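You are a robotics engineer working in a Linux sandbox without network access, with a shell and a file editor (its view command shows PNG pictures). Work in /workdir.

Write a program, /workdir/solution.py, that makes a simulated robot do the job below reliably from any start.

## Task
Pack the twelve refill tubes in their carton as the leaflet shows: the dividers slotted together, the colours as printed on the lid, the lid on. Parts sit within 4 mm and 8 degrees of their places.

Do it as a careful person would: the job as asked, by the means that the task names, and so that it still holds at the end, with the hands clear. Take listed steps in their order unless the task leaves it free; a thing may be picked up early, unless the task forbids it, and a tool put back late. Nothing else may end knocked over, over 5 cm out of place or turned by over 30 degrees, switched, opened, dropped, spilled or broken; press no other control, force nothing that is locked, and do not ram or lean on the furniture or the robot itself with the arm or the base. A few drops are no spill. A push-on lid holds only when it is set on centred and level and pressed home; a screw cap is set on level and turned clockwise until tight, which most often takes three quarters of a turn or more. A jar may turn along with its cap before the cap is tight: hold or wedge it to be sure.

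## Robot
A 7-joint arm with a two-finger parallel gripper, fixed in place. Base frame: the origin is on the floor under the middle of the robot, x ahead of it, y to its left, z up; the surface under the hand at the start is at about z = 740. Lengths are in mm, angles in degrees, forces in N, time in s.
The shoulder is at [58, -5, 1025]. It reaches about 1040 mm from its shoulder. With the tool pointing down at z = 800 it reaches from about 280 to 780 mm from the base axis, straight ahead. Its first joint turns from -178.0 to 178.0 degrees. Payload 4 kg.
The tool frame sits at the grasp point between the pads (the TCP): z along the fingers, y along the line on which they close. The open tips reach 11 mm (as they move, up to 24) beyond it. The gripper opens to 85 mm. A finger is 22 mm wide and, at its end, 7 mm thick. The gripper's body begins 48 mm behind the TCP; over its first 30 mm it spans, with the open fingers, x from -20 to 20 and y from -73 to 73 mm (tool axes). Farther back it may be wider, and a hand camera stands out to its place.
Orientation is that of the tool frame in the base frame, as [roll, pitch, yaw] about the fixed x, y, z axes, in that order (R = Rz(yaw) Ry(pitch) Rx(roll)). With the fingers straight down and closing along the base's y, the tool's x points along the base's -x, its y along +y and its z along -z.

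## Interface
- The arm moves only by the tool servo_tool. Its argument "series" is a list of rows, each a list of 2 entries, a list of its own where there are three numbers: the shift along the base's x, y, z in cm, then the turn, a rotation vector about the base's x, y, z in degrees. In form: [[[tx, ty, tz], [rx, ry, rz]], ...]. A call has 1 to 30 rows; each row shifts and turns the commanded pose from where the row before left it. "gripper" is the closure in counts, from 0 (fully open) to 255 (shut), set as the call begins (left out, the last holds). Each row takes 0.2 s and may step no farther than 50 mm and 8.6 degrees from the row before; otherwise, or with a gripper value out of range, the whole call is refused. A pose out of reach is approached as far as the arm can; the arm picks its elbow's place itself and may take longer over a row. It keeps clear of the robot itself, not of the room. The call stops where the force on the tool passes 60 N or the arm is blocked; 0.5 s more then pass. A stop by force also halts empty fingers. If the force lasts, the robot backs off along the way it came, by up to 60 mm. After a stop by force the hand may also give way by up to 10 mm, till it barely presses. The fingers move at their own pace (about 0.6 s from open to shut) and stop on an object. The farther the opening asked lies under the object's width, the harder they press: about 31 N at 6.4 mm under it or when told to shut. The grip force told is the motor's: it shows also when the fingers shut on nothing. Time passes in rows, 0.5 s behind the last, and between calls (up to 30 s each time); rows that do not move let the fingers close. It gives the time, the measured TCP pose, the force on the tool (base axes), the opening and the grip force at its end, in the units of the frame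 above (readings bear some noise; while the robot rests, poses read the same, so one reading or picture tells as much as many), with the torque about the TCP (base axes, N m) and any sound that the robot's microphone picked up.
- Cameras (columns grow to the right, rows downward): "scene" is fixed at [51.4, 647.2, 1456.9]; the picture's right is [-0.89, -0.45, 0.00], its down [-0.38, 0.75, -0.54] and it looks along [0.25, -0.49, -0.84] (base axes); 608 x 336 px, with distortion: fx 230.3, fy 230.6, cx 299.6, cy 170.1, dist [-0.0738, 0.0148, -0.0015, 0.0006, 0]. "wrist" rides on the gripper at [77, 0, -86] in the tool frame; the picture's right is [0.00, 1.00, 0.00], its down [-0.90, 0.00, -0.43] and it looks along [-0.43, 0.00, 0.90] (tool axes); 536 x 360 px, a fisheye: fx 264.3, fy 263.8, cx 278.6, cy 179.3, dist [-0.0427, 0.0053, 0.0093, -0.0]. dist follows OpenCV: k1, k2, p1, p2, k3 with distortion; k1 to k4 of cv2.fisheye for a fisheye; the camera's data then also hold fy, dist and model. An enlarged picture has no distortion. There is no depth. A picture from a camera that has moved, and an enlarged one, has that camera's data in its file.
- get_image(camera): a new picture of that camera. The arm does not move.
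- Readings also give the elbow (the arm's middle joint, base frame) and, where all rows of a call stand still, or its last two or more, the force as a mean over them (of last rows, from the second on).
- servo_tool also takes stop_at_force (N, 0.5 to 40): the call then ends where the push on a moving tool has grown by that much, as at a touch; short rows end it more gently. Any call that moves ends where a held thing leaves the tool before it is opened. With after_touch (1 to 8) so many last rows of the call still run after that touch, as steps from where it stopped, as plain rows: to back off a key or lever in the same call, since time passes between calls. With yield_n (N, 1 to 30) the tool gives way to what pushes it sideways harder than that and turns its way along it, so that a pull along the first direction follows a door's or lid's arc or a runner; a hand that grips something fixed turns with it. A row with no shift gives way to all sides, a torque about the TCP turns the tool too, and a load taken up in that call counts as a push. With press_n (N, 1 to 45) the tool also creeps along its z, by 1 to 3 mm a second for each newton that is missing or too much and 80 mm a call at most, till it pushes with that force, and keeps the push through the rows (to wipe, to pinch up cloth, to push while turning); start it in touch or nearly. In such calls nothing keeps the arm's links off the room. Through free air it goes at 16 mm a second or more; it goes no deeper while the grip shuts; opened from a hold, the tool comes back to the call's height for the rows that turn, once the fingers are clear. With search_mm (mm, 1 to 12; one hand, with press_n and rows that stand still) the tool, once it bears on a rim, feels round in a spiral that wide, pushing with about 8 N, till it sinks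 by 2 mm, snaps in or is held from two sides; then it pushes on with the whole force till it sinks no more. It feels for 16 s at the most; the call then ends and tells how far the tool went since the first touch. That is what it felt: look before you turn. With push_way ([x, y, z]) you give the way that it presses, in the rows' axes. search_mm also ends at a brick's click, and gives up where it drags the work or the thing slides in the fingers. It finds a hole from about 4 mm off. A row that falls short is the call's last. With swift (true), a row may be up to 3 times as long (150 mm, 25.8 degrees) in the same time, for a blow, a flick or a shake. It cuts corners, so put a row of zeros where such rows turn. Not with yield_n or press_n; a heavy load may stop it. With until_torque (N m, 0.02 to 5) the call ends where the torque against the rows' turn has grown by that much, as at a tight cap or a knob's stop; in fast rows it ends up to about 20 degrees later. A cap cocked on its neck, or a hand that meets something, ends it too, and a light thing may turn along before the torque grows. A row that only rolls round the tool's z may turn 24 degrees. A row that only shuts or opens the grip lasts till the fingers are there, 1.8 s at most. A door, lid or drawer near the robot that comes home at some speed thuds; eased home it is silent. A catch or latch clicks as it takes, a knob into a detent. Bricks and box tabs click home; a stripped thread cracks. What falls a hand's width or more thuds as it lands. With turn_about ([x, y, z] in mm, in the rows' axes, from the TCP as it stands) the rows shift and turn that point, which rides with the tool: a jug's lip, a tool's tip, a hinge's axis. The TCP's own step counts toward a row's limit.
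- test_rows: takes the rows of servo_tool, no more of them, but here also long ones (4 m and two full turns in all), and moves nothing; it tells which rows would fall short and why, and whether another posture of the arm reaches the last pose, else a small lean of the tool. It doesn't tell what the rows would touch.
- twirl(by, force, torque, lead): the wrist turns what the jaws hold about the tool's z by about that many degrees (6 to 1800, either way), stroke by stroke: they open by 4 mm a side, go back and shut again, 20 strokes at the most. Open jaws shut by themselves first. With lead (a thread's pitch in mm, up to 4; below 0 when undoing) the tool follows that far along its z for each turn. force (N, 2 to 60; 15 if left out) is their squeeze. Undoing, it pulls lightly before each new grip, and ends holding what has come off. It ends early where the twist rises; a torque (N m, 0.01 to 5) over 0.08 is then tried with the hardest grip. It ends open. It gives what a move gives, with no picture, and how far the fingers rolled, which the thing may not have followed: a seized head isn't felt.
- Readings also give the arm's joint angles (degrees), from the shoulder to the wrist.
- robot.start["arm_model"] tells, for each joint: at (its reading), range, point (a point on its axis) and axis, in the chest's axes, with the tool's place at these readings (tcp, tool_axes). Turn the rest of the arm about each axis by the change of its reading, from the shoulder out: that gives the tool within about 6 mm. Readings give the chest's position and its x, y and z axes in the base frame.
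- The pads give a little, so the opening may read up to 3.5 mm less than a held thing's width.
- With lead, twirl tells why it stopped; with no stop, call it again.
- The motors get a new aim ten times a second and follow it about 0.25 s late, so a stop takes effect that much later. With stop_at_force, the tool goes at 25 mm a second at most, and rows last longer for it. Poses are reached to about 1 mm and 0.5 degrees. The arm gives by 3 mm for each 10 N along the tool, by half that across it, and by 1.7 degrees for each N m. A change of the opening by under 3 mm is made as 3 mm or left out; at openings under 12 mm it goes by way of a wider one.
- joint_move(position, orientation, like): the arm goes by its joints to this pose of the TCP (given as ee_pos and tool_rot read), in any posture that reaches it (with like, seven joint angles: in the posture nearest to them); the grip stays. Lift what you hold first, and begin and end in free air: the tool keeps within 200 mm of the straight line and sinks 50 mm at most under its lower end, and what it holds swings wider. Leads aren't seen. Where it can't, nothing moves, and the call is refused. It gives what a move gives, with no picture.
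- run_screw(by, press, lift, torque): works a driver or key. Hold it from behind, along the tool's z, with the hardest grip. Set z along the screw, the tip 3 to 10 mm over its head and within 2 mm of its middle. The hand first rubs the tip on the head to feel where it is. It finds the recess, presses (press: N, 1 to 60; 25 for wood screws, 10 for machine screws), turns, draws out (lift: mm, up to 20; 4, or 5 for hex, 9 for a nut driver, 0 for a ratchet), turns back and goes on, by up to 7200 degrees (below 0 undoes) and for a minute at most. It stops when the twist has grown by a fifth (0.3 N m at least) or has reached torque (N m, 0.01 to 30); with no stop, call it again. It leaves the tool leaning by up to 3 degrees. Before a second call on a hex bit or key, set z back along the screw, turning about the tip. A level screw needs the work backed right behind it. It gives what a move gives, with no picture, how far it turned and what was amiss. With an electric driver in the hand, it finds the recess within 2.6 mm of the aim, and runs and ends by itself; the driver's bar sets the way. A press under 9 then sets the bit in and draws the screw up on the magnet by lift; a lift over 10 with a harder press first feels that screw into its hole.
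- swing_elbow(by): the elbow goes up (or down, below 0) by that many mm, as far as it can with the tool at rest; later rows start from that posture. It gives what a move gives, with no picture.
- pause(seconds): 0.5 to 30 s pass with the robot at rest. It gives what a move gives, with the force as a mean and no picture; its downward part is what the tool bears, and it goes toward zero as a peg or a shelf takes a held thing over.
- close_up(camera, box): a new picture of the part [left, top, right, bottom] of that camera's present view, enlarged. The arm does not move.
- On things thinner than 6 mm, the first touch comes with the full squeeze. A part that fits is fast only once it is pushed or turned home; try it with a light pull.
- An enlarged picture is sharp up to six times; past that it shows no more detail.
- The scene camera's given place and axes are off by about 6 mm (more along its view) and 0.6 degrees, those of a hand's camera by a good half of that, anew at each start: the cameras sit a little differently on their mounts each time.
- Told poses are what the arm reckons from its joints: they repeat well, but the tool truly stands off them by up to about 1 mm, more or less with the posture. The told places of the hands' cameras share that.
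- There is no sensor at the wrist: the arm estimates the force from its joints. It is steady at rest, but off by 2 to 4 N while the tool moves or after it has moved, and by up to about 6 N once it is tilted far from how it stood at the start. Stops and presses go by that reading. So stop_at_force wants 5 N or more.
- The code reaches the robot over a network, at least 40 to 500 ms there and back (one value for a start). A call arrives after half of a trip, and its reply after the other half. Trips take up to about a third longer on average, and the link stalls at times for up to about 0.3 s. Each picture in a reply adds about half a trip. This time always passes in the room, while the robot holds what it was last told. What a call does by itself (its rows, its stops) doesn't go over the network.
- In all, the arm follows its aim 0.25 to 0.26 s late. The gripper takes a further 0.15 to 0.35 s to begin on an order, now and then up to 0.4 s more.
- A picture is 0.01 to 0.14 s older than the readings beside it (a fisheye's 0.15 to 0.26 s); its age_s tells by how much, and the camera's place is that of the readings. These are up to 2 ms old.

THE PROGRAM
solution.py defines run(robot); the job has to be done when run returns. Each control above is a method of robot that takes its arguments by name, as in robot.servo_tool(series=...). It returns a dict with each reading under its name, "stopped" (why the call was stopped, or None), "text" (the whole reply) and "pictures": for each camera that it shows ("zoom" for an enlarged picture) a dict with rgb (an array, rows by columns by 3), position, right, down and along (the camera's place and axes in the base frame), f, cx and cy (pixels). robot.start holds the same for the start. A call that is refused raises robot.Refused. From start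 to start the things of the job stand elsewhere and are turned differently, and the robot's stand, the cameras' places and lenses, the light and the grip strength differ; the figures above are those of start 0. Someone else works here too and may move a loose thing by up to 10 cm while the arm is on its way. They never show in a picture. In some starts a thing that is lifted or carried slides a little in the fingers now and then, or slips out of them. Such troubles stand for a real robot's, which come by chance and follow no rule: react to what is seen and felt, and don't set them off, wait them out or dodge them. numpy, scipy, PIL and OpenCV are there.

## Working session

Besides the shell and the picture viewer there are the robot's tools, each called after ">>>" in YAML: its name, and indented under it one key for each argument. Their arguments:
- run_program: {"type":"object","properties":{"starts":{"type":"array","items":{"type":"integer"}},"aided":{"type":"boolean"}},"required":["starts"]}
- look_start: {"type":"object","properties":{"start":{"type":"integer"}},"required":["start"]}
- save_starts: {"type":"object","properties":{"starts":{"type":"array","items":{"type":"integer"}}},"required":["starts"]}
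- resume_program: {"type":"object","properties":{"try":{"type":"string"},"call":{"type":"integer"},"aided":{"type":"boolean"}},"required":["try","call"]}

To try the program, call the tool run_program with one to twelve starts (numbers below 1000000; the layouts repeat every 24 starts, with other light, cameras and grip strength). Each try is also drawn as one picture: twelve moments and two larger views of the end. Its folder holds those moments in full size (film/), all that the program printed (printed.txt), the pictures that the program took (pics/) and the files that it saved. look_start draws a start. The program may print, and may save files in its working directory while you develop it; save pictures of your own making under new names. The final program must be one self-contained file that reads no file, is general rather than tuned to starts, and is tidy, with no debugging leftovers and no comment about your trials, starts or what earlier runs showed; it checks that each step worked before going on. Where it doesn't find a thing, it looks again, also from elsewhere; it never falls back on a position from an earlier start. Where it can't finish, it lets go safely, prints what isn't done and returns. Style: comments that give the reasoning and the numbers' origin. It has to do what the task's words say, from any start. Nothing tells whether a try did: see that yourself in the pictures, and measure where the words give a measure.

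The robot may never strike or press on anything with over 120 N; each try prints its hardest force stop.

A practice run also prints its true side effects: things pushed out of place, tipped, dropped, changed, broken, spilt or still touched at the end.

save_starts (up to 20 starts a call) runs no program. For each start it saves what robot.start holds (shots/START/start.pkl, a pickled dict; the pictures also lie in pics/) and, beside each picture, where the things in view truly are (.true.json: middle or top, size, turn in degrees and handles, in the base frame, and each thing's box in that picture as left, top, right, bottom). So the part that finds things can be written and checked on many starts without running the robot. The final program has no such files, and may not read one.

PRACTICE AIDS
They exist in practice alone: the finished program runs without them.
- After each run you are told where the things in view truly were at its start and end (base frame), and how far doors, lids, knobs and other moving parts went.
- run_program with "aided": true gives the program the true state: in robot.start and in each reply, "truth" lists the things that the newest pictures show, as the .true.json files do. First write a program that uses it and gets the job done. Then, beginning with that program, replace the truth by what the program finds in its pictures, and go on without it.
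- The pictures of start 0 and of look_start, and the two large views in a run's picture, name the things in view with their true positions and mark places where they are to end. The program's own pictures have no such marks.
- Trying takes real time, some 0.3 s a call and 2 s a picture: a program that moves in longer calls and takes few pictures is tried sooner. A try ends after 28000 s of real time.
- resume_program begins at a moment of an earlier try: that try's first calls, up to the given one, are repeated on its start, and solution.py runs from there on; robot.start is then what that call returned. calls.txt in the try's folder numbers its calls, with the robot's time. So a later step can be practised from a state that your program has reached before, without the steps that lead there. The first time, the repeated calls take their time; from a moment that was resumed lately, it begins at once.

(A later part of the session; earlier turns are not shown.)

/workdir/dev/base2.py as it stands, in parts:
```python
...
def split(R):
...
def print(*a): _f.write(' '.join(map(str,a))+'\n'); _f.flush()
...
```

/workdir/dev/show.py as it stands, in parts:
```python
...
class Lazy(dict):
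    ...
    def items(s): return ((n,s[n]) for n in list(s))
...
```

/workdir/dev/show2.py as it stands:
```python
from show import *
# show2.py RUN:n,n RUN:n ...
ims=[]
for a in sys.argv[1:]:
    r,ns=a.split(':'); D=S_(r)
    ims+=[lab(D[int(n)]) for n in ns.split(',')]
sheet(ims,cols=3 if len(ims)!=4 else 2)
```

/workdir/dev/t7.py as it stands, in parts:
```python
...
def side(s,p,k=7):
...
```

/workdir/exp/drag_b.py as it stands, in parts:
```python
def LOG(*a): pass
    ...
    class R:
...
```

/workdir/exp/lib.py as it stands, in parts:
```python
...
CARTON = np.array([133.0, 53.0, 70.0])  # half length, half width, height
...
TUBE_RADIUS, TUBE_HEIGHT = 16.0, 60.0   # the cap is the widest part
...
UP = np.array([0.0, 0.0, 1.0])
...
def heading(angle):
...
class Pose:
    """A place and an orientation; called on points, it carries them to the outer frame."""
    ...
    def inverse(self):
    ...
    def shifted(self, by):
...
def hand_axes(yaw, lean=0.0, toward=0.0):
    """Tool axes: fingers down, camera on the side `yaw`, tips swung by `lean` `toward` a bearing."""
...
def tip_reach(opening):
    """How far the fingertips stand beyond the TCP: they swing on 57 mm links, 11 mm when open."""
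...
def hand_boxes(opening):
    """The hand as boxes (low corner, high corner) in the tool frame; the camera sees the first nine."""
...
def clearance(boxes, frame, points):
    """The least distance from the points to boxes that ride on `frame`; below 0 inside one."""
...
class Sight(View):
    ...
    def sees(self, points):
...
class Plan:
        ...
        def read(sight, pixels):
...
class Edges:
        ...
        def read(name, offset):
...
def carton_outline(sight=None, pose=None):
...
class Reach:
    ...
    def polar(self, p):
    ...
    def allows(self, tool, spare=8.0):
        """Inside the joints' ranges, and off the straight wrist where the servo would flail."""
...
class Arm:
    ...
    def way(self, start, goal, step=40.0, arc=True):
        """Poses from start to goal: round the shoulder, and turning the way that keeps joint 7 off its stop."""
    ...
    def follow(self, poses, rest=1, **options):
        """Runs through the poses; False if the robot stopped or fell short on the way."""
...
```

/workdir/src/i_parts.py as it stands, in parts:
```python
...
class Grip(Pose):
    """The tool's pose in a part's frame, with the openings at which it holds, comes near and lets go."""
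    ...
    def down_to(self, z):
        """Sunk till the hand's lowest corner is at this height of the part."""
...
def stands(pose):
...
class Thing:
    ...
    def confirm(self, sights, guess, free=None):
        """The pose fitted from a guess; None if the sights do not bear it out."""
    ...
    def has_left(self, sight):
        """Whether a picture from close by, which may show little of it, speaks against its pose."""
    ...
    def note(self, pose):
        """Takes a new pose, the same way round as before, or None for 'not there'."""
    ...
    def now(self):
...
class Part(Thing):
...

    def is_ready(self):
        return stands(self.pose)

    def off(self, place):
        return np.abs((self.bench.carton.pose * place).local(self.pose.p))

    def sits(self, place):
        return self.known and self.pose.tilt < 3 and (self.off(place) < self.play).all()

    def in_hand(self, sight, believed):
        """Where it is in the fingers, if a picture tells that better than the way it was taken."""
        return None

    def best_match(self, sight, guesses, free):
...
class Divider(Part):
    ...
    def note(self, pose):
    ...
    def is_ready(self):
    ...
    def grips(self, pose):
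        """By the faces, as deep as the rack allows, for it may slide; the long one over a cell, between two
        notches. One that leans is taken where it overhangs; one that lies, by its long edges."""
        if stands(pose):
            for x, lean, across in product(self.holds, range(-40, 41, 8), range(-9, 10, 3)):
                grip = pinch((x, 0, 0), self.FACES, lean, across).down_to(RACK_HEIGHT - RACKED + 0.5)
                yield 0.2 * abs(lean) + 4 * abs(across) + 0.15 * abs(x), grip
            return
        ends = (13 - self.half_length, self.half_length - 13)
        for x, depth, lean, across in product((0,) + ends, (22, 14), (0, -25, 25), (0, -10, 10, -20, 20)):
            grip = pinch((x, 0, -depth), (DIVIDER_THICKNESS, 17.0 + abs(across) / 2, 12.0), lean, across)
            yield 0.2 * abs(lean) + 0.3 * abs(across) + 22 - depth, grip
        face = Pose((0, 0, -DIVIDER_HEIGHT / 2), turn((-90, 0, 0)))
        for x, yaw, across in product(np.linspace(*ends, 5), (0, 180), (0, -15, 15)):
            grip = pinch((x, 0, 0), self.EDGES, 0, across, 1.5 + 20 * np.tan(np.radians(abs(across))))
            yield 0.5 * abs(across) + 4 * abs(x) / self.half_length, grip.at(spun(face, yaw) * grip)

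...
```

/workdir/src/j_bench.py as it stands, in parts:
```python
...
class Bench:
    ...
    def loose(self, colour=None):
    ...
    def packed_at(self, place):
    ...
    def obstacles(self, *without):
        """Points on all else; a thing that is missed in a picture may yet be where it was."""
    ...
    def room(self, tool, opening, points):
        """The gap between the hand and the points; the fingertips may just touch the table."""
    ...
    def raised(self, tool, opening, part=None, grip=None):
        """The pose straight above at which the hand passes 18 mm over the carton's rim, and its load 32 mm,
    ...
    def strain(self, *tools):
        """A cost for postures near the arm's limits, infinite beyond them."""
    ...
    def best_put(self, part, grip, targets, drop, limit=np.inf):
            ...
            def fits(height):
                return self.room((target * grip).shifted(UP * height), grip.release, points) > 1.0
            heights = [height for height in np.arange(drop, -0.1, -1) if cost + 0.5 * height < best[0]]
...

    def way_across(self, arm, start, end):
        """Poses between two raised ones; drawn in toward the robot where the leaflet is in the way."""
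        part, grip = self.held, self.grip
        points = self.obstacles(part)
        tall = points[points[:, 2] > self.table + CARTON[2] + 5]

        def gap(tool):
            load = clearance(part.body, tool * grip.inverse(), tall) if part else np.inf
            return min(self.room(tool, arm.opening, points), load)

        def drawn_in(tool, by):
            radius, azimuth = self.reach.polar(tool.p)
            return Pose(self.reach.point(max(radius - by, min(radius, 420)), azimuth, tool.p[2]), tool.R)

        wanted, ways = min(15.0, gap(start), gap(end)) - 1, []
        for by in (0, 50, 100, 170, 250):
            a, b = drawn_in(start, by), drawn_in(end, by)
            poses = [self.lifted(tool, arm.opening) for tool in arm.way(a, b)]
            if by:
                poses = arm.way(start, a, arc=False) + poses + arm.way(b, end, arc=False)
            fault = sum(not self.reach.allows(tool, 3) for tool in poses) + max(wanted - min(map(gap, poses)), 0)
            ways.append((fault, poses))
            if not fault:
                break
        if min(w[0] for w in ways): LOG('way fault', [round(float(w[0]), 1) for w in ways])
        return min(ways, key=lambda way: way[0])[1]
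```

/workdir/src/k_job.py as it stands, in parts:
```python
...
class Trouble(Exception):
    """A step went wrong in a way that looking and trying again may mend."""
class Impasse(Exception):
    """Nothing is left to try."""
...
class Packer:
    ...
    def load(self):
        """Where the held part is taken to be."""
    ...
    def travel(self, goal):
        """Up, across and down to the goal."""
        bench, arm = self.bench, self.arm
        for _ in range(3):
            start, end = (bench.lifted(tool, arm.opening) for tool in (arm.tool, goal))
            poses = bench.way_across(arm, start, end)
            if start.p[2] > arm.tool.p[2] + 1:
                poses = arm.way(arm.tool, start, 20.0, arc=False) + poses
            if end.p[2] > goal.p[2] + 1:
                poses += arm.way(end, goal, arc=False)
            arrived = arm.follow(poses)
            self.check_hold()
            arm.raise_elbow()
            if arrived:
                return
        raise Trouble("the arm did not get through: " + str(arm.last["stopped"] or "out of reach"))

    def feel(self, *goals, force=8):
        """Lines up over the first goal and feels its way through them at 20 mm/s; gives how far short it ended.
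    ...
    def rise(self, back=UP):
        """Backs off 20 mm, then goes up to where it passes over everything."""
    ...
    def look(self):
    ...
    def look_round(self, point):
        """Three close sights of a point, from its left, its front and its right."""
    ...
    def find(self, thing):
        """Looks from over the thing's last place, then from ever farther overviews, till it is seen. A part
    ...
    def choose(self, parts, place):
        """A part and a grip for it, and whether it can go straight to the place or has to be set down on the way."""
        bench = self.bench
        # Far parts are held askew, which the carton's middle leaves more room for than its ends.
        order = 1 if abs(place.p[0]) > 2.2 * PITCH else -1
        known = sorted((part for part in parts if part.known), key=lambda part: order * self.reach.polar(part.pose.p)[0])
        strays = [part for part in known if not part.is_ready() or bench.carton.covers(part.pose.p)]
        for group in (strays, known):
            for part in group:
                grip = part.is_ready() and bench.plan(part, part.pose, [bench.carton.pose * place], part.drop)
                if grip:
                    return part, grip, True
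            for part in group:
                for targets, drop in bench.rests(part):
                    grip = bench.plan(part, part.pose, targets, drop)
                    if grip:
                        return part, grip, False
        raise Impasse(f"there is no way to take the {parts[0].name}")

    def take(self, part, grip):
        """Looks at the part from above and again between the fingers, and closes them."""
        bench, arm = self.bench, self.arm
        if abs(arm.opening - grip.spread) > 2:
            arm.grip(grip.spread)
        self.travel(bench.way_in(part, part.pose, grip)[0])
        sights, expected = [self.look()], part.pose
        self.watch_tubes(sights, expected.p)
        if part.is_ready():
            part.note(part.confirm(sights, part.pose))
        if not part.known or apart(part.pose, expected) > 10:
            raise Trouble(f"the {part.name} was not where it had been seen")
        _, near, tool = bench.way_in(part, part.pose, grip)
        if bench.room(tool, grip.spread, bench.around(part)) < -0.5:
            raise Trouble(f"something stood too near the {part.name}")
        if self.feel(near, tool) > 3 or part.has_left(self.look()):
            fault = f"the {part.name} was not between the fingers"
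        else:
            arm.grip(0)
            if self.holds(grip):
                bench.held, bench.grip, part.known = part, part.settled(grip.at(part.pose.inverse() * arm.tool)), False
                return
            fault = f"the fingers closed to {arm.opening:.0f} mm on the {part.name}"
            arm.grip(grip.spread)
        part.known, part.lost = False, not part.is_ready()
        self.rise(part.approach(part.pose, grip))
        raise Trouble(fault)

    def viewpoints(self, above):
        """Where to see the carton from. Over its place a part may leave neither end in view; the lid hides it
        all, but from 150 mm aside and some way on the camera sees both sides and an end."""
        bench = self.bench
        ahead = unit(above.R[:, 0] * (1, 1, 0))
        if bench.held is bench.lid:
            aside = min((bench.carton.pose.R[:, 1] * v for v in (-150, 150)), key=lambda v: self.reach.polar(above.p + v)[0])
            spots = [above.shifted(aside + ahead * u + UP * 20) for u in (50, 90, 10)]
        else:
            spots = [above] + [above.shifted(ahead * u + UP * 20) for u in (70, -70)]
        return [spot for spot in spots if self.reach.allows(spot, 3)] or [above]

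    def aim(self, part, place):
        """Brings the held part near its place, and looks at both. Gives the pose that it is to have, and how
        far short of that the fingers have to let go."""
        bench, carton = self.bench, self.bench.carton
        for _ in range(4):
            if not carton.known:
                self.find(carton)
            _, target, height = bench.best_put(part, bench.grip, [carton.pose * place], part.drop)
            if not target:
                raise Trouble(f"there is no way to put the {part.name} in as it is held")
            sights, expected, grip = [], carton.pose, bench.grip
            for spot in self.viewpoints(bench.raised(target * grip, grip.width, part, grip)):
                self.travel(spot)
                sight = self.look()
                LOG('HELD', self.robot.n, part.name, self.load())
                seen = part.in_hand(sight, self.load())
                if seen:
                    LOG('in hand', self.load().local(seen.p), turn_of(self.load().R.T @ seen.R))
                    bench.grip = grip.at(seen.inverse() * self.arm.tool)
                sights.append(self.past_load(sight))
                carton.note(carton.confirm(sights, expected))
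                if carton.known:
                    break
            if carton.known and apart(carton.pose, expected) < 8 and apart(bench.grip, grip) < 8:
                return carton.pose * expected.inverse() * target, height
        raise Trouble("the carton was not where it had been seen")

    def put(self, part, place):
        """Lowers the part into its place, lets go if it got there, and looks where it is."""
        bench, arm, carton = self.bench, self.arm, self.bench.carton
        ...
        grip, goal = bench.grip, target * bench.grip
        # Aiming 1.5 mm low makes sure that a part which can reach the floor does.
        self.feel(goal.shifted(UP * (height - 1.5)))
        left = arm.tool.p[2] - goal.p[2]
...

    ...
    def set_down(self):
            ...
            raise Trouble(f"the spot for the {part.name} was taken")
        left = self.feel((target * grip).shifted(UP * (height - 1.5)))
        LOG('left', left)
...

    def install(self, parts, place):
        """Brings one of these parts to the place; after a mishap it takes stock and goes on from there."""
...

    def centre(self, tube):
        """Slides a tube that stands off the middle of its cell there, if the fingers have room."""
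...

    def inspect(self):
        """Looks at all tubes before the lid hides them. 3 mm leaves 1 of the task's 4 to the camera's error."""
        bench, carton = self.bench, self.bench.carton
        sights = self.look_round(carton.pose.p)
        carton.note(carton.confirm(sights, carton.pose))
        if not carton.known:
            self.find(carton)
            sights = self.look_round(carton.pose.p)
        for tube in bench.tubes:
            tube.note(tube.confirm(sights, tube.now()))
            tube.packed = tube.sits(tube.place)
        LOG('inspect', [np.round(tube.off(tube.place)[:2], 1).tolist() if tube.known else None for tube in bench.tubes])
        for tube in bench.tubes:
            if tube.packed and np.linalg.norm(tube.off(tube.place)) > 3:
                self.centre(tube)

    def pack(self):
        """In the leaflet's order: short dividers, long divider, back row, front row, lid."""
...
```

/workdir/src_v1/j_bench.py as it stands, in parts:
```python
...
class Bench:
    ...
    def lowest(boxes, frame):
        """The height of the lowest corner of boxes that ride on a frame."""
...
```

```bash
cd /workdir; head -16 runs/022_start17/printed.txt
```

```text
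w 13.2
== 1 0 -1 ([298.0, 461.0, 773.0], 0, -165.0, [391.0, 529.0], 50.0, [0.0, 1.0, 0.0])
 on -0.8247100649097092 ([298.0, 461.0, 773.0], 0, -165.0, [391.0, 529.0], 50.0, [-0.0, 1.0, 3.0])
 dragged -4.4 ([300.0, 460.0, 773.0], 0, -165.0, [391.0, 529.0], 50.0, [-1.0, 2.0, 5.0])
 up ([300.0, 460.0, 773.0], 0, -165.0, [391.0, 529.0], 50.0, [0.0, 2.0, 1.0]) -2.2
== 2 0 -1 ([300.0, 460.0, 773.0], 0, -165.0, [391.0, 529.0], 50.0, [0.0, 2.0, 1.0])
 on -0.7247100649098002 ([300.0, 460.0, 773.0], 0, -165.0, [391.0, 529.0], 50.0, [0.0, 3.0, 5.0])
 dragged -4.4 ([303.0, 457.0, 773.0], 0, -165.0, [391.0, 528.0], 50.0, [-1.0, 4.0, 5.0])
 up ([303.0, 455.0, 773.0], 0, -165.0, [391.0, 528.0], 50.0, [-0.0, 1.0, 1.0]) -5.5
== 1 50 -1 ([303.0, 455.0, 773.0], 0, -165.0, [391.0, 528.0], 50.0, [-0.0, 1.0, 1.0])
 on -0.8247100649097092 ([303.0, 455.0, 773.0], 0, -165.0, [391.0, 528.0], 50.0, [0.0, 1.0, 2.0])
 dragged -4.7 ([303.0, 455.0, 773.0], 0, -165.0, [391.0, 528.0], 50.0, [0.0, 2.0, 2.0])
 up ([303.0, 455.0, 773.0], 0, -165.0, [391.0, 528.0], 50.0, [2.0, 0.0, 0.0]) 0.0
== 2 50 1 ([303.0, 455.0, 773.0], 0, -165.0, [391.0, 528.0], 50.0, [2.0, 0.0, 0.0])
 on -0.8247100649097092 ([303.0, 455.0, 773.0], 0, -165.0, [391.0, 528.0], 50.0, [1.0, 1.0, 3.0])
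 dragged 5.7 ([298.0, 459.0, 773.0], 0, -115.0, [391.0, 528.0], 50.0, [2.0, 2.0, 6.0])
```

```bash
cd /workdir/dev; python3 show2.py 017_start17:326,329,332 017_start22:318,321,325; python3 - <<'E'
import json,glob,pickle,numpy as np
for s in range(24):
    try:
        st=pickle.load(open(f'/workdir/shots/{s}/start.pkl','rb'))
    except Exception as e: print(s,e); continue
    T=[]
    for f in glob.glob(f'/workdir/shots/{s}/**/*.true.json',recursive=True):
        j=json.load(open(f)); T+= j if isinstance(j,list) else j.get('things',[])
    m=st['arm_model']; ch=np.array(st['chest position']); sh=ch+np.array(m['point'][0])@np.array(st['chest axes'])
    o={}
    for t in T:
        c=t.get('centre') or t.get('middle')
        k=t['name'].split()[-1]
        if k in('lid','carton','tube','divider'): o.setdefault(k,[]).append(np.hypot(c[0]-sh[0],c[1]-sh[1]))
    print(s,sh.round(),{k:(int(min(v)),int(max(v))) for k,v in o.items()})
E
```

```text
0 [ 60.  -0. 897.] {'carton': (646, 646), 'divider': (497, 655), 'tube': (414, 863)}
1 [ 60.   0. 896.] {'carton': (618, 618), 'divider': (635, 766), 'tube': (418, 748)}
2 [ 60.   0. 897.] {'carton': (534, 534), 'divider': (541, 674), 'tube': (403, 720)}
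3 [ 60.   0. 896.] {'carton': (444, 444), 'divider': (528, 643), 'tube': (393, 776)}
4 [ 60.   0. 896.] {'carton': (577, 577), 'divider': (579, 713), 'tube': (479, 846)}
5 [ 60.   0. 897.] {'carton': (542, 542), 'divider': (518, 640), 'tube': (287, 647)}
6 [ 60.   0. 896.] {'carton': (524, 524), 'divider': (526, 700), 'tube': (362, 648)}
7 [ 60.   0. 896.] {'carton': (568, 568), 'divider': (472, 684), 'tube': (334, 702)}
8 [ 60.   0. 896.] {'carton': (601, 601), 'divider': (518, 682), 'tube': (426, 704)}
9 [ 60.   0. 896.] {'carton': (664, 664), 'divider': (593, 718), 'tube': (439, 732)}
10 [ 60.   0. 896.] {'carton': (590, 590), 'divider': (550, 674), 'tube': (399, 827)}
11 [ 60.   0. 897.] {'carton': (503, 503), 'divider': (478, 601), 'tube': (332, 651)}
12 [ 60.   0. 896.] {'carton': (559, 559), 'divider': (457, 613), 'tube': (368, 729)}
13 [ 60.   0. 896.] {'carton': (648, 648), 'divider': (595, 703), 'tube': (388, 753)}
14 [ 60.   0. 896.] {'carton': (687, 687), 'divider': (631, 725), 'tube': (386, 674)}
15 [ 60.  -0. 896.] {'carton': (575, 575), 'divider': (500, 698), 'tube': (354, 657)}
16 [ 60.   0. 896.] {'carton': (574, 574), 'divider': (503, 655), 'tube': (414, 787)}
17 [ 60.   0. 896.] {'carton': (622, 622), 'divider': (553, 692), 'tube': (425, 720)}
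18 [ 60.   0. 896.] {'carton': (522, 522), 'divider': (515, 569), 'tube': (397, 736)}
19 [ 60.   0. 896.] {'carton': (496, 496), 'divider': (452, 616), 'tube': (295, 698)}
20 [ 60.   0. 897.] {'carton': (427, 427), 'divider': (430, 596), 'tube': (384, 617)}
21 [ 60.   0. 896.] {'carton': (549, 549), 'divider': (566, 750), 'tube': (389, 786)}
22 [ 60.  -0. 897.] {'carton': (657, 657), 'divider': (567, 652), 'tube': (462, 710)}
23 [ 60.   0. 897.] {'carton': (649, 649), 'divider': (661, 827), 'tube': (309, 575)}
```

View /workdir/tmp/a.png

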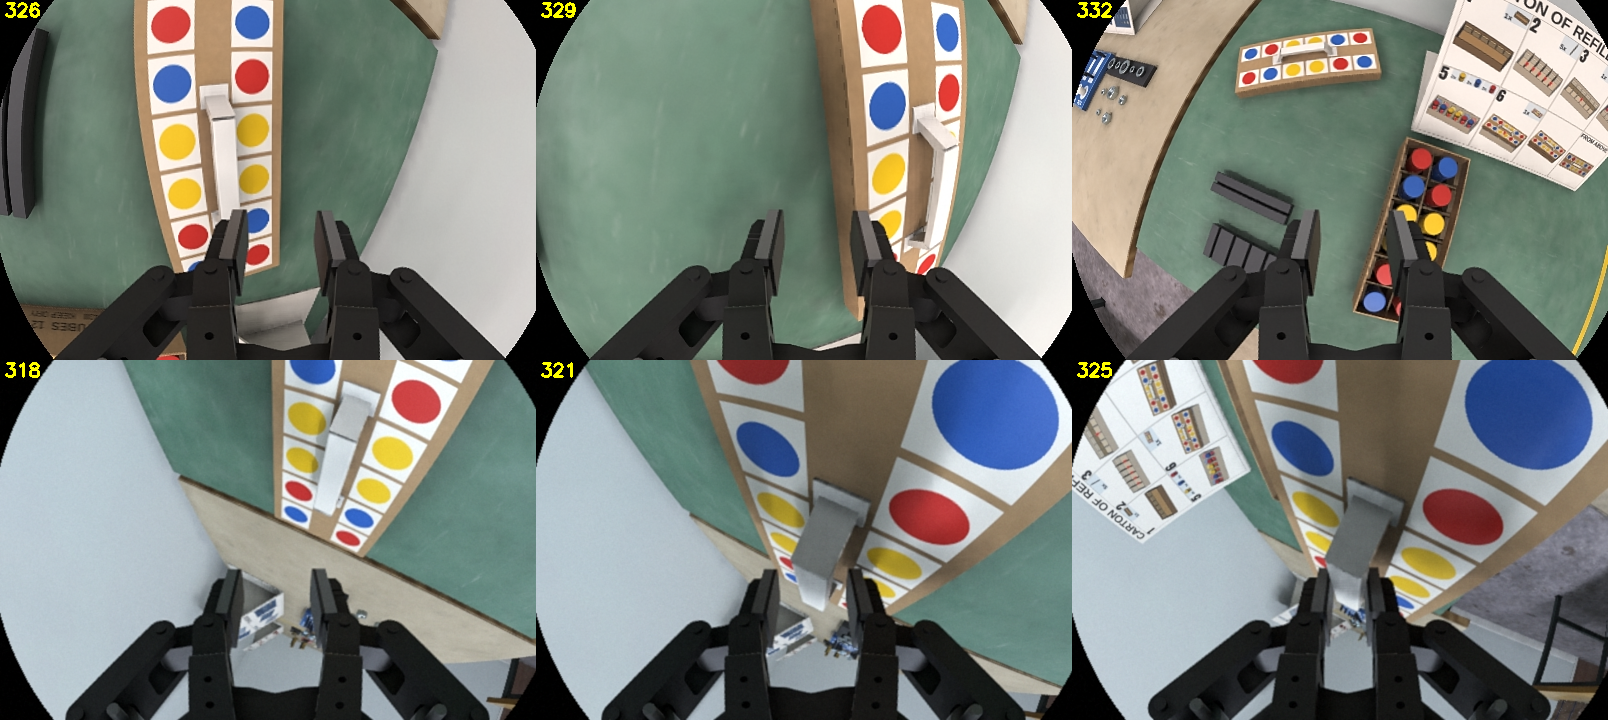

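```bash
cd /workdir; cp -r src src_v2; python3 - <<'E'
import re
def sub(f,a,b,c=1):
    s=open(f).read(); assert s.count(a)>=1,(f,a); assert c!=1 or s.count(a)==1,(f,a,s.count(a)); open(f,'w').write(s.replace(a,b))
P,B,J='src/i_parts.py','src/j_bench.py','src/k_job.py'
sub(P,'''        notches. One that leans is taken where it overhangs; one that lies, by its long edges."""''',
'''        notches. One that leans is taken where it overhangs; one that lies, by its long edges, beside the notches."""''')
sub(P,'''        for x, yaw, across in product(np.linspace(*ends, 5), (0, 180), (0, -15, 15)):''',
'''        for x, yaw, across in product([x for x in (*self.holds, *ends) if x], (0, 180), (0, -15, 15)):''')
sub(P,'''    def in_hand(self, sight, believed):
        """Where it is in the fingers, if a picture tells that better than the way it was taken."""
        return None
''','''    def top(self):
        """Where fingertips may rest on it to slide it along."""
        return self.pose(self.body[0].mean(0)) + UP * (TUBE_RADIUS * 0 + self.rise())

    def in_hand(self, sight, believed):
        """Where it is in the fingers, if a picture tells that better than the way it was taken."""
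        return None
''')
sub(P,'''    def top(self):
        """Where fingertips may rest on it to slide it along."""
        return self.pose(self.body[0].mean(0)) + UP * (TUBE_RADIUS * 0 + self.rise())
''','''    def top(self):
        """Where fingertips may rest on it to slide it along: over its middle."""
        low, high = self.body[0]
        return self.pose((low + high) / 2) + UP * np.min((high - low) / 2 / np.maximum(np.abs(self.pose.R[2]), 1e-6))
''')
sub(P,'''    def is_ready(self):
        return True

''','''    def is_ready(self):
        return True

    def top(self):
        """Beside the handle, on the robot's side."""
        return min(self.pose([(0, -42, 0), (0, 42, 0), (-90, 0, 0), (90, 0, 0)]), key=lambda p: self.bench.reach.polar(p)[0])

''')
sub(B,'''                return self.room((target * grip).shifted(UP * height), grip.release, points) > 1.0''',
'''                return self.room((target * grip).shifted(UP * height), grip.release, points) > 1.5''')
sub(B,'''    def way_across(self, arm, start, end):
        """Poses between two raised ones; drawn in toward the robot where the leaflet is in the way."""
        part, grip = self.held, self.grip
        points = self.obstacles(part)
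        tall = points[points[:, 2] > self.table + CARTON[2] + 5]

        def gap(tool):
            load = clearance(part.body, tool * grip.inverse(), tall) if part else np.inf
            return min(self.room(tool, arm.opening, points), load)

''','''    def best_touch(self, part, shift, opening):
        """The hand's pose with its tips on a part's top, from which it can make the shift; None if there is none."""
        points, top, options = self.obstacles(part), part.top(), []
        azimuth = self.reach.polar(top)[1]
        for yaw, lean in product(range(0, 360, 15), range(0, 61, 10)):
            axes = hand_axes(yaw, lean, azimuth)
            tool = Grip(Pose(top - axes[:, 2] * tip_reach(opening), axes), opening, opening, opening).down_to(top[2])
            cost = self.strain(tool, tool.shifted(shift), self.raised(tool, opening)) + 0.5 * lean
            if cost < np.inf:
                gap = min(self.room(pose, opening, points) for pose in (tool, tool.shifted(shift)))
                options.append((cost + 1.5 * max(7 - gap, 0) if gap > 0.5 else np.inf, tool))
        return min((option for option in options if option[0] < np.inf), key=lambda o: o[0], default=(0, None))[1]

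    def ways_out(self, part):
        """Level shifts of 70 mm that drag a part into nothing, those toward room and easy reach first."""
        points, options = self.obstacles(part), []
        for shift in (70 * heading(angle) for angle in range(0, 360, 20)):
            gaps = [clearance(part.body, part.pose.shifted(share * shift), points) for share in np.linspace(0, 1, 6)]
            if min(gaps) > min(gaps[0], 5) - 1:
                options.append((abs(self.reach.polar(part.top() + shift)[0] - 550) - min(gaps[-1], 40), shift))
        return [shift for _, shift in sorted(options, key=lambda option: option[0])]

    def gap_to_all(self, opening):
        """A function that gives, for a raised pose of the hand, the gap that it and its load keep to all else."""
        part, grip = self.held, self.grip
        points = self.obstacles(part)
        tall = points[points[:, 2] > self.table + CARTON[2] + 5]

        def gap(tool):
            load = clearance(part.body, tool * grip.inverse(), tall) if part else np.inf
            return min(self.room(tool, opening, points), load)
        return gap

    def viewpoint(self, sights):
        """A new place near the last sight's from which a side and an end of the carton will show past the load."""
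        sight, gap = sights[-1], self.gap_to_all(sights[-1].opening)
        rims = [self.carton.pose(edges.points) for edges in carton_outline()]

        def cost(shift):
            seen = [sight.sees(rim - shift).sum() for rim in rims]
            return np.linalg.norm(shift) / 15 - min(sum(seen[:2]), 50) - 3 * min(max(seen[2:]), 20)

        ticks = range(-180, 181, 30)
        spots = (sight.tool.shifted(shift) for shift in sorted(product(ticks, ticks, (0, 40)), key=cost))
        return next((spot for spot in spots if all(np.linalg.norm(spot.p - s.tool.p) > 50 for s in sights)
                     and self.reach.allows(spot, 3) and gap(spot) > 12), sight.tool)

    def way_across(self, arm, start, end):
        """Poses between two raised ones; drawn in toward the robot where the leaflet is in the way."""
        gap = self.gap_to_all(arm.opening)

''')
s=open(J).read()
a=s.index('    def viewpoints(self, above):'); b=s.index('    def aim(self, part, place):')
s=s[:a]+s[b:]
a=s.index('    def centre(self, tube):'); b=s.index('    def pack(self):')
s=s[:a]+'''    def inspect(self):
        """Looks at all tubes before the lid hides them, and gives those that stand off the middle of their cells.
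        2.5 mm leaves 1.5 of the task's 4 to the camera's error."""
        bench, carton = self.bench, self.bench.carton
        sights = self.look_round(carton.pose.p)
        carton.note(carton.confirm(sights, carton.pose))
        if not carton.known:
            self.find(carton)
            sights = self.look_round(carton.pose.p)
        for tube in bench.tubes:
            tube.note(tube.confirm(sights, tube.now()))
            tube.packed = tube.sits(tube.place)
        LOG('inspect', [np.round(tube.off(tube.place)[:2], 1).tolist() if tube.known else None for tube in bench.tubes])
        return [tube for tube in bench.tubes if tube.packed and np.linalg.norm(tube.off(tube.place)) > 2.5]

'''+s[b:]
open(J,'w').write(s)
sub(J,'''            sights, expected, grip = [], carton.pose, bench.grip
            for spot in self.viewpoints(bench.raised(target * grip, grip.width, part, grip)):
                self.travel(spot)
''','''            sights, expected, grip = [], carton.pose, bench.grip
            for _ in range(3):
                self.travel(bench.viewpoint(sights) if sights else bench.raised(target * grip, grip.width, part, grip))
''')
sub(J,'''        # Aiming 1.5 mm low makes sure that a part which can reach the floor does.
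        self.feel(goal.shifted(UP * (height - 1.5)))''','''        # Aiming 1.5 mm low makes sure that a part which can reach the floor does.
        self.feel(goal.shifted(UP * (height or -1.5)))''')
sub(J,'''        left = self.feel((target * grip).shifted(UP * (height - 1.5)))''','''        left = self.feel((target * grip).shifted(UP * (height or -1.5)))''')
sub(J,'''        if self.feel(near, tool) > 3 or part.has_left(self.look()):''',
'''        # Fingertips that are meant to touch the table aim 2.5 mm lower, to be sure that they do.
        lower = 2.5 if lowest(hand_boxes(grip.width), tool) < bench.table + 1 else 0.0
        if self.feel(near, tool.shifted(-UP * lower)) > 3 + lower or part.has_left(self.look()):''')
sub(J,'''        """A part and a grip for it, and whether it can go straight to the place or has to be set down on the way."""''',
'''        """A part and a grip for it, and whether it can go straight to the place or has to be set down on the way.
        Where none can be taken, one is slid to where that may go better."""''')
sub(J,'''        raise Impasse(f"there is no way to take the {parts[0].name}")
''','''        for part in known:
            if not part.is_upright() and any(self.slide(part, shift) for shift in bench.ways_out(part)):
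                part.known, part.lost = False, not part.is_ready()
                raise Trouble(f"the {part.name} could not be taken where it lay")
        raise Impasse(f"there is no way to take the {parts[0].name}")

    def slide(self, part, shift):
        """Drags a part along with the fingertips resting on it, if there is a way. With the arm's give, aiming
        2.5 mm low presses with about 6 N; 12 mm open, both tips stand on a tube's cap."""
        bench, arm = self.bench, self.arm
        touch = bench.best_touch(part, shift, 12.0)
        LOG('SLIDE', part.name, shift, touch)
        if touch:
            arm.grip(touch.width)
            self.travel(bench.raised(touch, touch.width))
            low = touch.shifted(-UP * 2.5)
            if self.feel(low) < 6:
                arm.follow([low.shifted(share * shift) for share in np.linspace(0, 1, 20)], stop_at_force=20)
                part.pose = part.pose.shifted((arm.tool.p - touch.p) * (1, 1, 0))
            self.rise()
        return touch is not None
''')
sub(J,'''            if not part.is_upright() and any(''','''            if (part is bench.lid or not stands(part.pose)) and any(''')
sub(J,'''        for _ in range(3):
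            for place, colour in cells:
                if not bench.packed_at(place):
                    self.install(bench.loose(colour), place)
            self.inspect()
            if not bench.loose():
                break
        else:
            raise Impasse("the tubes would not stay in their cells")
''','''        for rounds_left in (3, 2, 1, 0):
            for place, colour in cells:
                if not bench.packed_at(place):
                    self.install(bench.loose(colour), place)
            askew = self.inspect()
            if not rounds_left or not askew and not bench.loose():
                break
            for tube in askew:
                self.slide(tube, (tube.now().p - tube.pose.p) * (1, 1, 0))
        if bench.loose():
            raise Impasse("the tubes would not stay in their cells")
        for tube in askew:
            print(f"Not done: a {tube.name} stays {np.linalg.norm(tube.off(tube.place)):.1f} mm off the middle of its cell")
''')
E
sh dev/build.sh
```

```text
built
```

>>> run_program:
  starts: [5,17,22,0]
  aided: true

```text
start 5: the program ran to its end; ended at 840 s after 421 calls; force stops 0; side effects: none; picture: runs/023_start5/film.png
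truly, at the start (base frame, mm): tube carton middle [578.0, 160.0, 775.0], turned -83.0 degrees; short divider middle [397.0, 539.0, 770.0], turned -10.0 degrees; short divider middle [391.0, 507.0, 770.0], turned -10.0 degrees; short divider middle [385.0, 476.0, 770.0], turned -10.0 degrees; short divider middle [379.0, 445.0, 770.0], turned -10.0 degrees; short divider middle [373.0, 413.0, 770.0], turned -10.0 degrees; long divider middle [496.0, 469.0, 770.0], turned -81.0 degrees; red refill tube middle [327.0, -106.0, 770.0], turned -176.0 degrees; blue refill tube middle [513.0, -247.0, 770.0], turned 4.0 degrees; yellow refill tube middle [654.0, -257.0, 770.0], turned 115.0 degrees; yellow refill tube middle [330.0, -271.0, 770.0], turned -76.0 degrees; red refill tube middle [378.0, -48.0, 770.0], turned -41.0 degrees; blue refill tube middle [483.0, -86.0, 770.0], turned -100.0 degrees; blue refill tube middle [566.0, -150.0, 770.0], turned 49.0 degrees; red refill tube middle [371.0, -192.0, 770.0], turned 103.0 degrees; yellow refill tube middle [383.0, 157.0, 770.0], turned 157.0 degrees
truly, at the end (base frame, mm): tube carton middle [579.0, 161.0, 775.0], turned -83.0 degrees; tube carton lid middle [580.0, 161.0, 812.0], turned -83.0 degrees; leaflet middle [788.0, 110.0, 873.0], turned -95.0 degrees; long divider holder middle [496.0, 469.0, 752.0], turned -82.0 degrees; short divider holder middle [385.0, 475.0, 752.0], turned -11.0 degrees
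Again: the blue tube slipped out of the fingers
Not done: a blue tube stays 5.4 mm off the middle of its cell
Packed.

start 17: the program ran to its end; ended at 621 s after 351 calls; force stops 0; side effects: none; picture: runs/023_start17/film.png
truly, at the start (base frame, mm): tube carton middle [392.0, 527.0, 775.0], turned 50.0 degrees; short divider middle [80.0, 633.0, 770.0], turned 45.0 degrees; short divider middle [103.0, 610.0, 770.0], turned 45.0 degrees; short divider middle [125.0, 587.0, 770.0], turned 45.0 degrees; short divider middle [148.0, 565.0, 770.0], turned 45.0 degrees; short divider middle [170.0, 542.0, 770.0], turned 45.0 degrees; long divider middle [171.0, 684.0, 770.0], turned -44.0 degrees; red refill tube middle [564.0, 515.0, 770.0], turned 135.0 degrees; blue refill tube middle [501.0, 414.0, 770.0], turned 130.0 degrees; yellow refill tube middle [565.0, 375.0, 770.0], turned 31.0 degrees; yellow refill tube middle [496.0, 189.0, 770.0], turned -34.0 degrees; red refill tube middle [546.0, 288.0, 770.0], turned 29.0 degrees; blue refill tube middle [396.0, 261.0, 770.0], turned 172.0 degrees; blue refill tube middle [655.0, 227.0, 770.0], turned 19.0 degrees; red refill tube middle [437.0, 216.0, 770.0], turned 1.0 degrees; yellow refill tube middle [320.0, 346.0, 770.0], turned -12.0 degrees
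truly, at the end (base frame, mm): tube carton middle [392.0, 531.0, 775.0], turned 50.0 degrees; tube carton lid middle [392.0, 532.0, 812.0], turned -130.0 degrees; long divider holder middle [171.0, 684.0, 752.0], turned -45.0 degrees; short divider holder middle [126.0, 587.0, 752.0], turned 45.0 degrees; leaflet middle [695.0, 632.0, 873.0], turned -39.0 degrees
Again: the yellow tube was not where it had been seen
Again: the yellow tube was not where it had been seen
Again: the blue tube was not where it had been seen
Packed.

start 22: the program ran to its end; ended at 598 s after 337 calls; force stops 0; side effects: none; picture: runs/023_start22/film.png
truly, at the start (base frame, mm): tube carton middle [525.0, 465.0, 775.0], turned 128.0 degrees; short divider middle [90.0, 618.0, 770.0], turned 58.0 degrees; short divider middle [117.0, 601.0, 770.0], turned 58.0 degrees; short divider middle [144.0, 584.0, 770.0], turned 58.0 degrees; short divider middle [171.0, 567.0, 770.0], turned 58.0 degrees; short divider middle [198.0, 550.0, 770.0], turned 58.0 degrees; long divider middle [271.0, 617.0, 770.0], turned -42.0 degrees; red refill tube middle [421.0, 612.0, 770.0], turned -143.0 degrees; blue refill tube middle [656.0, 324.0, 770.0], turned -34.0 degrees; yellow refill tube middle [285.0, 501.0, 770.0], turned -68.0 degrees; yellow refill tube middle [726.0, 142.0, 770.0], turned 87.0 degrees; red refill tube middle [440.0, 263.0, 770.0], turned 35.0 degrees; blue refill tube middle [704.0, 217.0, 770.0], turned -104.0 degrees; blue refill tube middle [624.0, 173.0, 770.0], turned 157.0 degrees; red refill tube middle [691.0, 27.0, 770.0], turned 103.0 degrees; yellow refill tube middle [354.0, 421.0, 770.0], turned 41.0 degrees
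truly, at the end (base frame, mm): tube carton middle [525.0, 466.0, 775.0], turned 128.0 degrees; tube carton lid middle [525.0, 465.0, 812.0], turned -52.0 degrees; leaflet middle [753.0, 655.0, 873.0], turned -48.0 degrees; long divider holder middle [271.0, 617.0, 752.0], turned -43.0 degrees; short divider holder middle [145.0, 583.0, 752.0], turned 57.0 degrees
Packed.

start 0: the program ran to its end; ended at 727 s after 386 calls; force stops 0; side effects: none; picture: runs/023_start0/film.png
truly, at the start (base frame, mm): tube carton middle [468.0, 501.0, 775.0], turned -47.0 degrees; short divider middle [149.0, 510.0, 770.0], turned 64.0 degrees; short divider middle [177.0, 496.0, 770.0], turned 64.0 degrees; short divider middle [206.0, 482.0, 770.0], turned 64.0 degrees; short divider middle [235.0, 468.0, 770.0], turned 64.0 degrees; short divider middle [264.0, 454.0, 770.0], turned 64.0 degrees; long divider middle [201.0, 640.0, 770.0], turned -45.0 degrees; red refill tube middle [595.0, 362.0, 770.0], turned 30.0 degrees; blue refill tube middle [668.0, 13.0, 770.0], turned -82.0 degrees; yellow refill tube middle [827.0, 397.0, 770.0], turned -45.0 degrees; yellow refill tube middle [441.0, 320.0, 770.0], turned -85.0 degrees; red refill tube middle [409.0, 391.0, 770.0], turned 156.0 degrees; blue refill tube middle [716.0, 138.0, 770.0], turned 23.0 degrees; blue refill tube middle [560.0, 216.0, 770.0], turned -140.0 degrees; red refill tube middle [499.0, 112.0, 770.0], turned 149.0 degrees; yellow refill tube middle [333.0, 312.0, 770.0], turned 88.0 degrees
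truly, at the end (base frame, mm): tube carton middle [471.0, 500.0, 775.0], turned -47.0 degrees; tube carton lid middle [471.0, 499.0, 812.0], turned -47.0 degrees; leaflet middle [631.0, 606.0, 873.0], turned -45.0 degrees; short divider holder middle [208.0, 482.0, 752.0], turned 64.0 degrees; long divider holder middle [201.0, 640.0, 752.0], turned -45.0 degrees
Again: the blue tube slipped out of the fingers
Packed.
```

```bash
cd /workdir; for r in 5 17 22 0; do echo == $r; grep -E '^(PRINT|SLIDE|inspect|SET DOWN|hunt|real|way fault)' runs/023_start$r/log.txt | cut -c1-200 | head -24; done; cd dev; python3 final.py 023_start5 023_start17 023_start22 023_start0
```

```text
== 5
PRINT Again: the blue tube slipped out of the fingers
hunt blue tube P[[590.8  68.1 823.3]|[-90.2  53.7  60.7]] 97.9 0.62
hunt blue tube P[[589.8  69.5 826. ]|[-72.4  70.3  90.4]] 87.1 0.58
SET DOWN blue tube P[[453.5 -83.4 770.9]|[  -0.   -0. -160.]] 0.00
inspect [[0.2, 1.5], [0.4, 1.1], [0.5, 0.7], [0.5, 0.1], [1.6, 0.2], [0.5, 5.5], [0.5, 0.9], [0.8, 0.1], [0.2, 0.9], [0.4, 1.4], [0.6, 0.3], [0.1, 1.2]]
SLIDE blue tube [-5.49 -0.17  0.  ] P[[589.6 269.5 830.9]|[124.7 124.7  14.7]]
inspect [[0.2, 1.4], [0.8, 1.0], [0.4, 0.7], [0.5, 0.3], [1.4, 0.2], [0.4, 5.4], [0.7, 1.0], [0.7, 0.1], [0.2, 0.9], [0.4, 1.4], [0.5, 0.4], [0.1, 1.0]]
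SLIDE blue tube [-5.45 -0.23  0.  ] P[[589.5 269.5 830.9]|[124.7 124.7  14.7]]
inspect [[0.6, 1.4], [0.6, 1.0], [0.4, 0.8], [0.6, 0.2], [1.5, 0.1], [0.6, 5.5], [0.6, 1.0], [0.9, 0.1], [0.2, 1.0], [0.2, 1.4], [0.6, 0.2], [0.1, 1.2]]
SLIDE blue tube [-5.51 -0.06  0.  ] P[[589.5 269.6 830.9]|[124.7 124.7  14.7]]
inspect [[0.2, 1.3], [0.8, 0.9], [0.4, 0.8], [0.5, 0.1], [1.4, 0.2], [0.6, 5.4], [0.4, 0.9], [0.7, 0.1], [0.3, 0.9], [0.3, 1.4], [0.4, 0.3], [0.2, 1.1]]
PRINT Not done: a blue tube stays 5.4 mm off the middle of its cell
PRINT Packed.
real 563.3 cpu 47.4
== 17
way fault [2.0, 3.0, 3.0, 3.0, 3.0]
PRINT Again: the yellow tube was not where it had been seen
PRINT Again: the yellow tube was not where it had been seen
PRINT Again: the blue tube was not where it had been seen
inspect [[0.4, 0.0], [0.4, 0.0], [0.3, 0.6], [0.0, 1.1], [0.0, 0.4], [0.6, 0.5], [0.2, 0.6], [1.9, 0.9], [0.1, 1.0], [1.3, 1.6], [0.3, 0.3], [0.5, 0.6]]
PRINT Packed.
real 458.8 cpu 42.1
== 22
inspect [[1.0, 0.4], [0.0, 0.4], [0.1, 0.2], [0.4, 1.4], [0.1, 0.8], [0.3, 0.2], [1.2, 0.4], [0.5, 1.0], [0.4, 2.2], [0.2, 1.1], [1.0, 0.1], [0.6, 1.6]]
PRINT Packed.
real 434.3 cpu 38.2
== 0
way fault [2.0, 4.0, 4.0, 4.0, 4.0]
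PRINT Again: the blue tube slipped out of the fingers
inspect [[1.6, 1.1], [1.1, 0.5], [1.5, 1.7], [3.7, 0.3], [0.6, 1.5], [1.9, 0.7], [0.3, 0.1], [0.2, 0.1], [0.3, 1.0], [0.9, 0.7], [1.3, 0.2], [1.3, 0.4]]
SLIDE red tube [-2.29  2.93  0.  ] P[[501.8 432.3 827.2]|[166.3  68.9   0. ]]
inspect [[1.9, 1.2], [1.4, 0.4], [1.3, 1.6], [2.6, 0.4], [0.2, 1.5], [1.7, 0.6], [0.1, 0.1], [0.4, 0.0], [0.2, 1.0], [0.8, 0.7], [1.3, 0.1], [1.3, 0.4]]
SLIDE red tube [-2.02  1.63  0.  ] P[[501.5 434.1 827.2]|[166.3  68.9   0. ]]
inspect [[1.8, 1.1], [1.3, 0.4], [1.4, 1.7], [1.4, 0.7], [0.3, 1.5], [2.0, 0.8], [0.1, 0.2], [0.4, 0.1], [0.3, 0.9], [1.0, 0.7], [1.3, 0.1], [1.4, 0.4]]
PRINT Packed.
real 514.8 cpu 43.9
023_start5 9 b(1,1) y(1,-1) y(1,0) r(1,-0) b(2,0) b(2,5) r(1,1) y(0,1) r(1,0) max 5.4
023_start17 9 r(-1,-0) b(0,1) y(1,1) y(-0,1) b(-2,1) b(1,1) r(-0,1) y(1,1) r(-0,-1) max 2.0
023_start22 9 b(0,1) y(-0,0) r(0,-0) b(-0,-1) r(-1,1) y(-1,1) y(-1,-0) b(-0,0) r(-0,1) max 1.4
023_start0 9 r(-2,-2) y(1,1) y(1,1) r(1,-0) b(-0,1) b(0,-2) y(1,-0) b(-1,1) r(0,1) max 2.7
```

```bash
cd /workdir; grep -m1 -A6 '^SLIDE' runs/023_start5/log.txt | cut -c1-260; grep -A6 '^SLIDE' runs/023_start0/log.txt | cut -c1-200;  grep -E '^(left blue|placed)' runs/023_start5/log.txt | tail -18 | tr '\n' ';'; grep -B7 -A3 'PRINT Again' runs/023_start17/log.txt | cut -c1-170
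```

```text
SLIDE blue tube [-5.49 -0.17  0.  ] P[[589.6 269.5 830.9]|[124.7 124.7  14.7]]
  #362 servo 1 grip=218 t712 550.7 151.8 925.6 | -179 0 97 F 1 -1 0 w 12.2 g0 q 4 35 -21 81 13 65 69 
  #363 servo 6  t714 589.6 269.1 856.6 | 170 -4 90 F 0 -1 0 w 12.2 g0 q 17 43 -17 82 16 46 50 
  #364 servo 2  t715 589.8 269.3 856.6 | 171 -4 90 F 0 -1 -1 w 12.2 g0 q 17 43 -17 81 16 47 50 
  #365 servo 9 stop=8 t717 589.8 269.6 829.4 | 170 -4 90 F 0 0 2 w 12.2 g0 q 17 45 -16 83 17 42 49 
  #366 servo 21 stop=20 t722 584.3 269.2 829.4 | 171 -4 90 F 0 0 3 w 12.2 g0 q 17 45 -16 84 17 42 49 
  #367 servo 4  t724 583.8 269.5 854.0 | 171 -4 90 F -1 0 -1 w 12.2 g0 q 16 43 -17 82 16 46 50 
SLIDE red tube [-2.29  2.93  0.  ] P[[501.8 432.3 827.2]|[166.3  68.9   0. ]]
  #341 servo 1 grip=218 t628 447.0 472.6 924.7 | -179 0 130 F 1 1 0 w 12.5 g0 q 43 48 -17 56 13 76 72 
  #342 servo 14  t632 501.4 432.0 852.1 | -179 0 45 F 3 0 0 w 12.5 g0 q 45 51 1 62 -1 66 2 
  #343 servo 2  t633 502.3 432.5 852.2 | 179 0 44 F 1 0 -1 w 12.5 g0 q 45 51 2 61 -1 66 1 
  #344 servo 8 stop=8 t635 501.7 432.7 827.0 | -180 0 45 F 2 1 1 w 12.5 g0 q 45 53 3 63 -2 63 2 
  #345 servo 21 stop=20 t640 501.5 434.7 826.9 | 179 0 44 F 2 0 4 w 12.9 g1 q 46 53 3 63 -2 63 2 
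  #346 servo 4  t641 499.6 436.0 848.6 | 180 0 44 F 2 1 0 w 12.5 g0 q 46 51 3 62 -2 66 1 
--
SLIDE red tube [-2.02  1.63  0.  ] P[[501.5 434.1 827.2]|[166.3  68.9   0. ]]
  #353 servo 1 grip=218 t655 447.2 470.9 925.1 | 179 0 130 F 0 0 -1 w 12.5 g0 q 42 48 -20 57 15 76 71 
  #354 servo 14  t658 501.8 433.9 851.6 | 180 0 44 F 0 1 -1 w 12.5 g0 q 44 52 0 61 0 67 0 
  #355 servo 2  t659 501.7 433.8 851.9 | 179 0 44 F 0 1 -1 w 12.5 g0 q 44 51 0 61 0 66 0 
  #356 servo 8 stop=8 t662 502.2 434.4 827.1 | -180 0 45 F 1 2 2 w 12.5 g0 q 43 53 -1 62 0 64 0 
  #357 servo 21 stop=20 t666 501.8 434.6 826.8 | 179 0 44 F 2 0 5 w 12.5 g0 q 44 53 0 63 0 63 0 
  #358 servo 4  t668 499.3 435.7 847.7 | 180 0 44 F 0 1 -2 w 12.5 g0 q 44 52 -1 61 0 66 0 
placed [-0.03 -0.88  0.  ];placed [-0.7   0.18  0.  ];left blue tube 11.0 11.5;placed [-0.99  0.32  0.  ];placed [0.26 0.1  0.  ];placed [-0.32  0.25  0.  ];placed [ 0.02 -0.14  0.  ];left blue tube 30.0 29.9;placed [-1.19 -4.97  0.  ];left blue tube 30.0 30.4;placed [-1.82  0.37  0.  ];placed [-0.56  0.95  0.  ];placed [-0.44  0.85  0.  ];placed [-0.45  2.35  0.  ];left blue tube 22.0 21.1;placed [-0.98  0.01  0.  ];placed [-0.96 -0.68  0.  ];placed [-0.19 -0.84 -0.09];plan yellow tube P[[495.9 189.  770.7]|[0. 0. 0.]] 11.7 [0. 0. 0.] [ 0.    0.   25.46]
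TAKE yellow tube P[[495.9 189.  770.7]|[0. 0. 0.]] True
  #252 servo 1 grip=112 t454 365.8 466.6 851.6 | 179 0 120 F 1 1 0 w 47.2 g0 q 61 43 7 79 -5 57 67 
  #253 servo 16  t457 495.7 188.7 860.4 | -179 0 20 F 1 2 1 w 47.2 g0 q 45 36 34 97 -25 53 19 
  #254 get_image wrist
  fit yellow tube [-0.19 -0.25  0.  ] [0. 0. 0.] [ 5 15 14] [21 15 14] False
  fit yellow tube [-0.19 -0.25  0.  ] [0. 0. 0.] [ 5 15 14] [21 15 14] False
PRINT Again: the yellow tube was not where it had been seen
  #255 servo 8  t460 410.0 102.9 1060.5 | -180 -11 16 F 0 1 2 w 47.2 g0 q 57 -1 40 106 1 63 0 
  #256 get_image wrist
  fit yellow tube [ 1.59 -1.4   0.  ] [0. 0. 0.] [20 16 14] [20 16 14] True
  fit yellow tube [-2.2  0.7  0. ] [0. 0. 0.] [12 17 14] [19 17 14] True
plan yellow tube P[[496.5 188.8 770.7]|[0. 0. 0.]] 11.7 [0. 0. 0.] [ 0.    0.   25.46]
TAKE yellow tube P[[496.5 188.8 770.7]|[0. 0. 0.]] True
  #257 servo 8  t463 497.3 189.9 859.8 | -180 0 20 F 0 0 1 w 47.2 g0 q 45 37 34 96 -25 54 19 
  #258 get_image wrist
  fit yellow tube [-0.68  0.27  0.  ] [0. 0. 0.] [ 3 16 14] [21 16 14] False
  fit yellow tube [-0.68  0.27  0.  ] [0. 0. 0.] [ 3 16 14] [21 16 14] False
PRINT Again: the yellow tube was not where it had been seen
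  #259 servo 8  t465 409.6 102.3 1061.2 | 179 -11 16 F 0 1 1 w 47.2 g0 q 58 -1 41 106 1 63 0 
  #260 get_image wrist
  fit yellow tube [-1.27 -0.71  0.  ] [0. 0. 0.] [20 16 14] [20 16 14] True
--
TAKE blue tube P[[500.3 413.7 770.7]|[0. 0. 0.]] True
  #308 servo 1 grip=112 t547 451.7 567.2 852.0 | 179 0 -9 F 1 1 0 w 48.5 g0 q 64 66 36 34 -33 85 -53 
  #309 servo 10  t550 496.9 411.0 861.7 | 179 -10 40 F 0 0 -2 w 48.5 g0 q 58 43 27 81 -24 50 14 
  #310 get_image wrist
  fit blue tube [1.18 1.22 0.  ] [0. 0. 0.] [21 15 14] [21 15 14] True
  fit blue tube [0. 0. 0.] [0. 0. 0.] [0 0 0] [21 15 14] False
  fit blue tube [-0.  0.  0.] [0. 0. 0.] [21 15 14] [21 15 14] True
PRINT Again: the blue tube was not where it had been seen
plan blue tube P[[487.5 470.9 770.7]|[0. 0. 0.]] 19.0 [ -0. -10.   0.] [-1.39 -3.83 25.11]
TAKE blue tube P[[487.5 470.9 770.7]|[0. 0. 0.]] True
  #311 servo 7  t553 486.2 467.7 861.7 | 179 -9 69 F 0 1 0 w 48.5 g0 q 54 47 18 71 -21 55 37 
```

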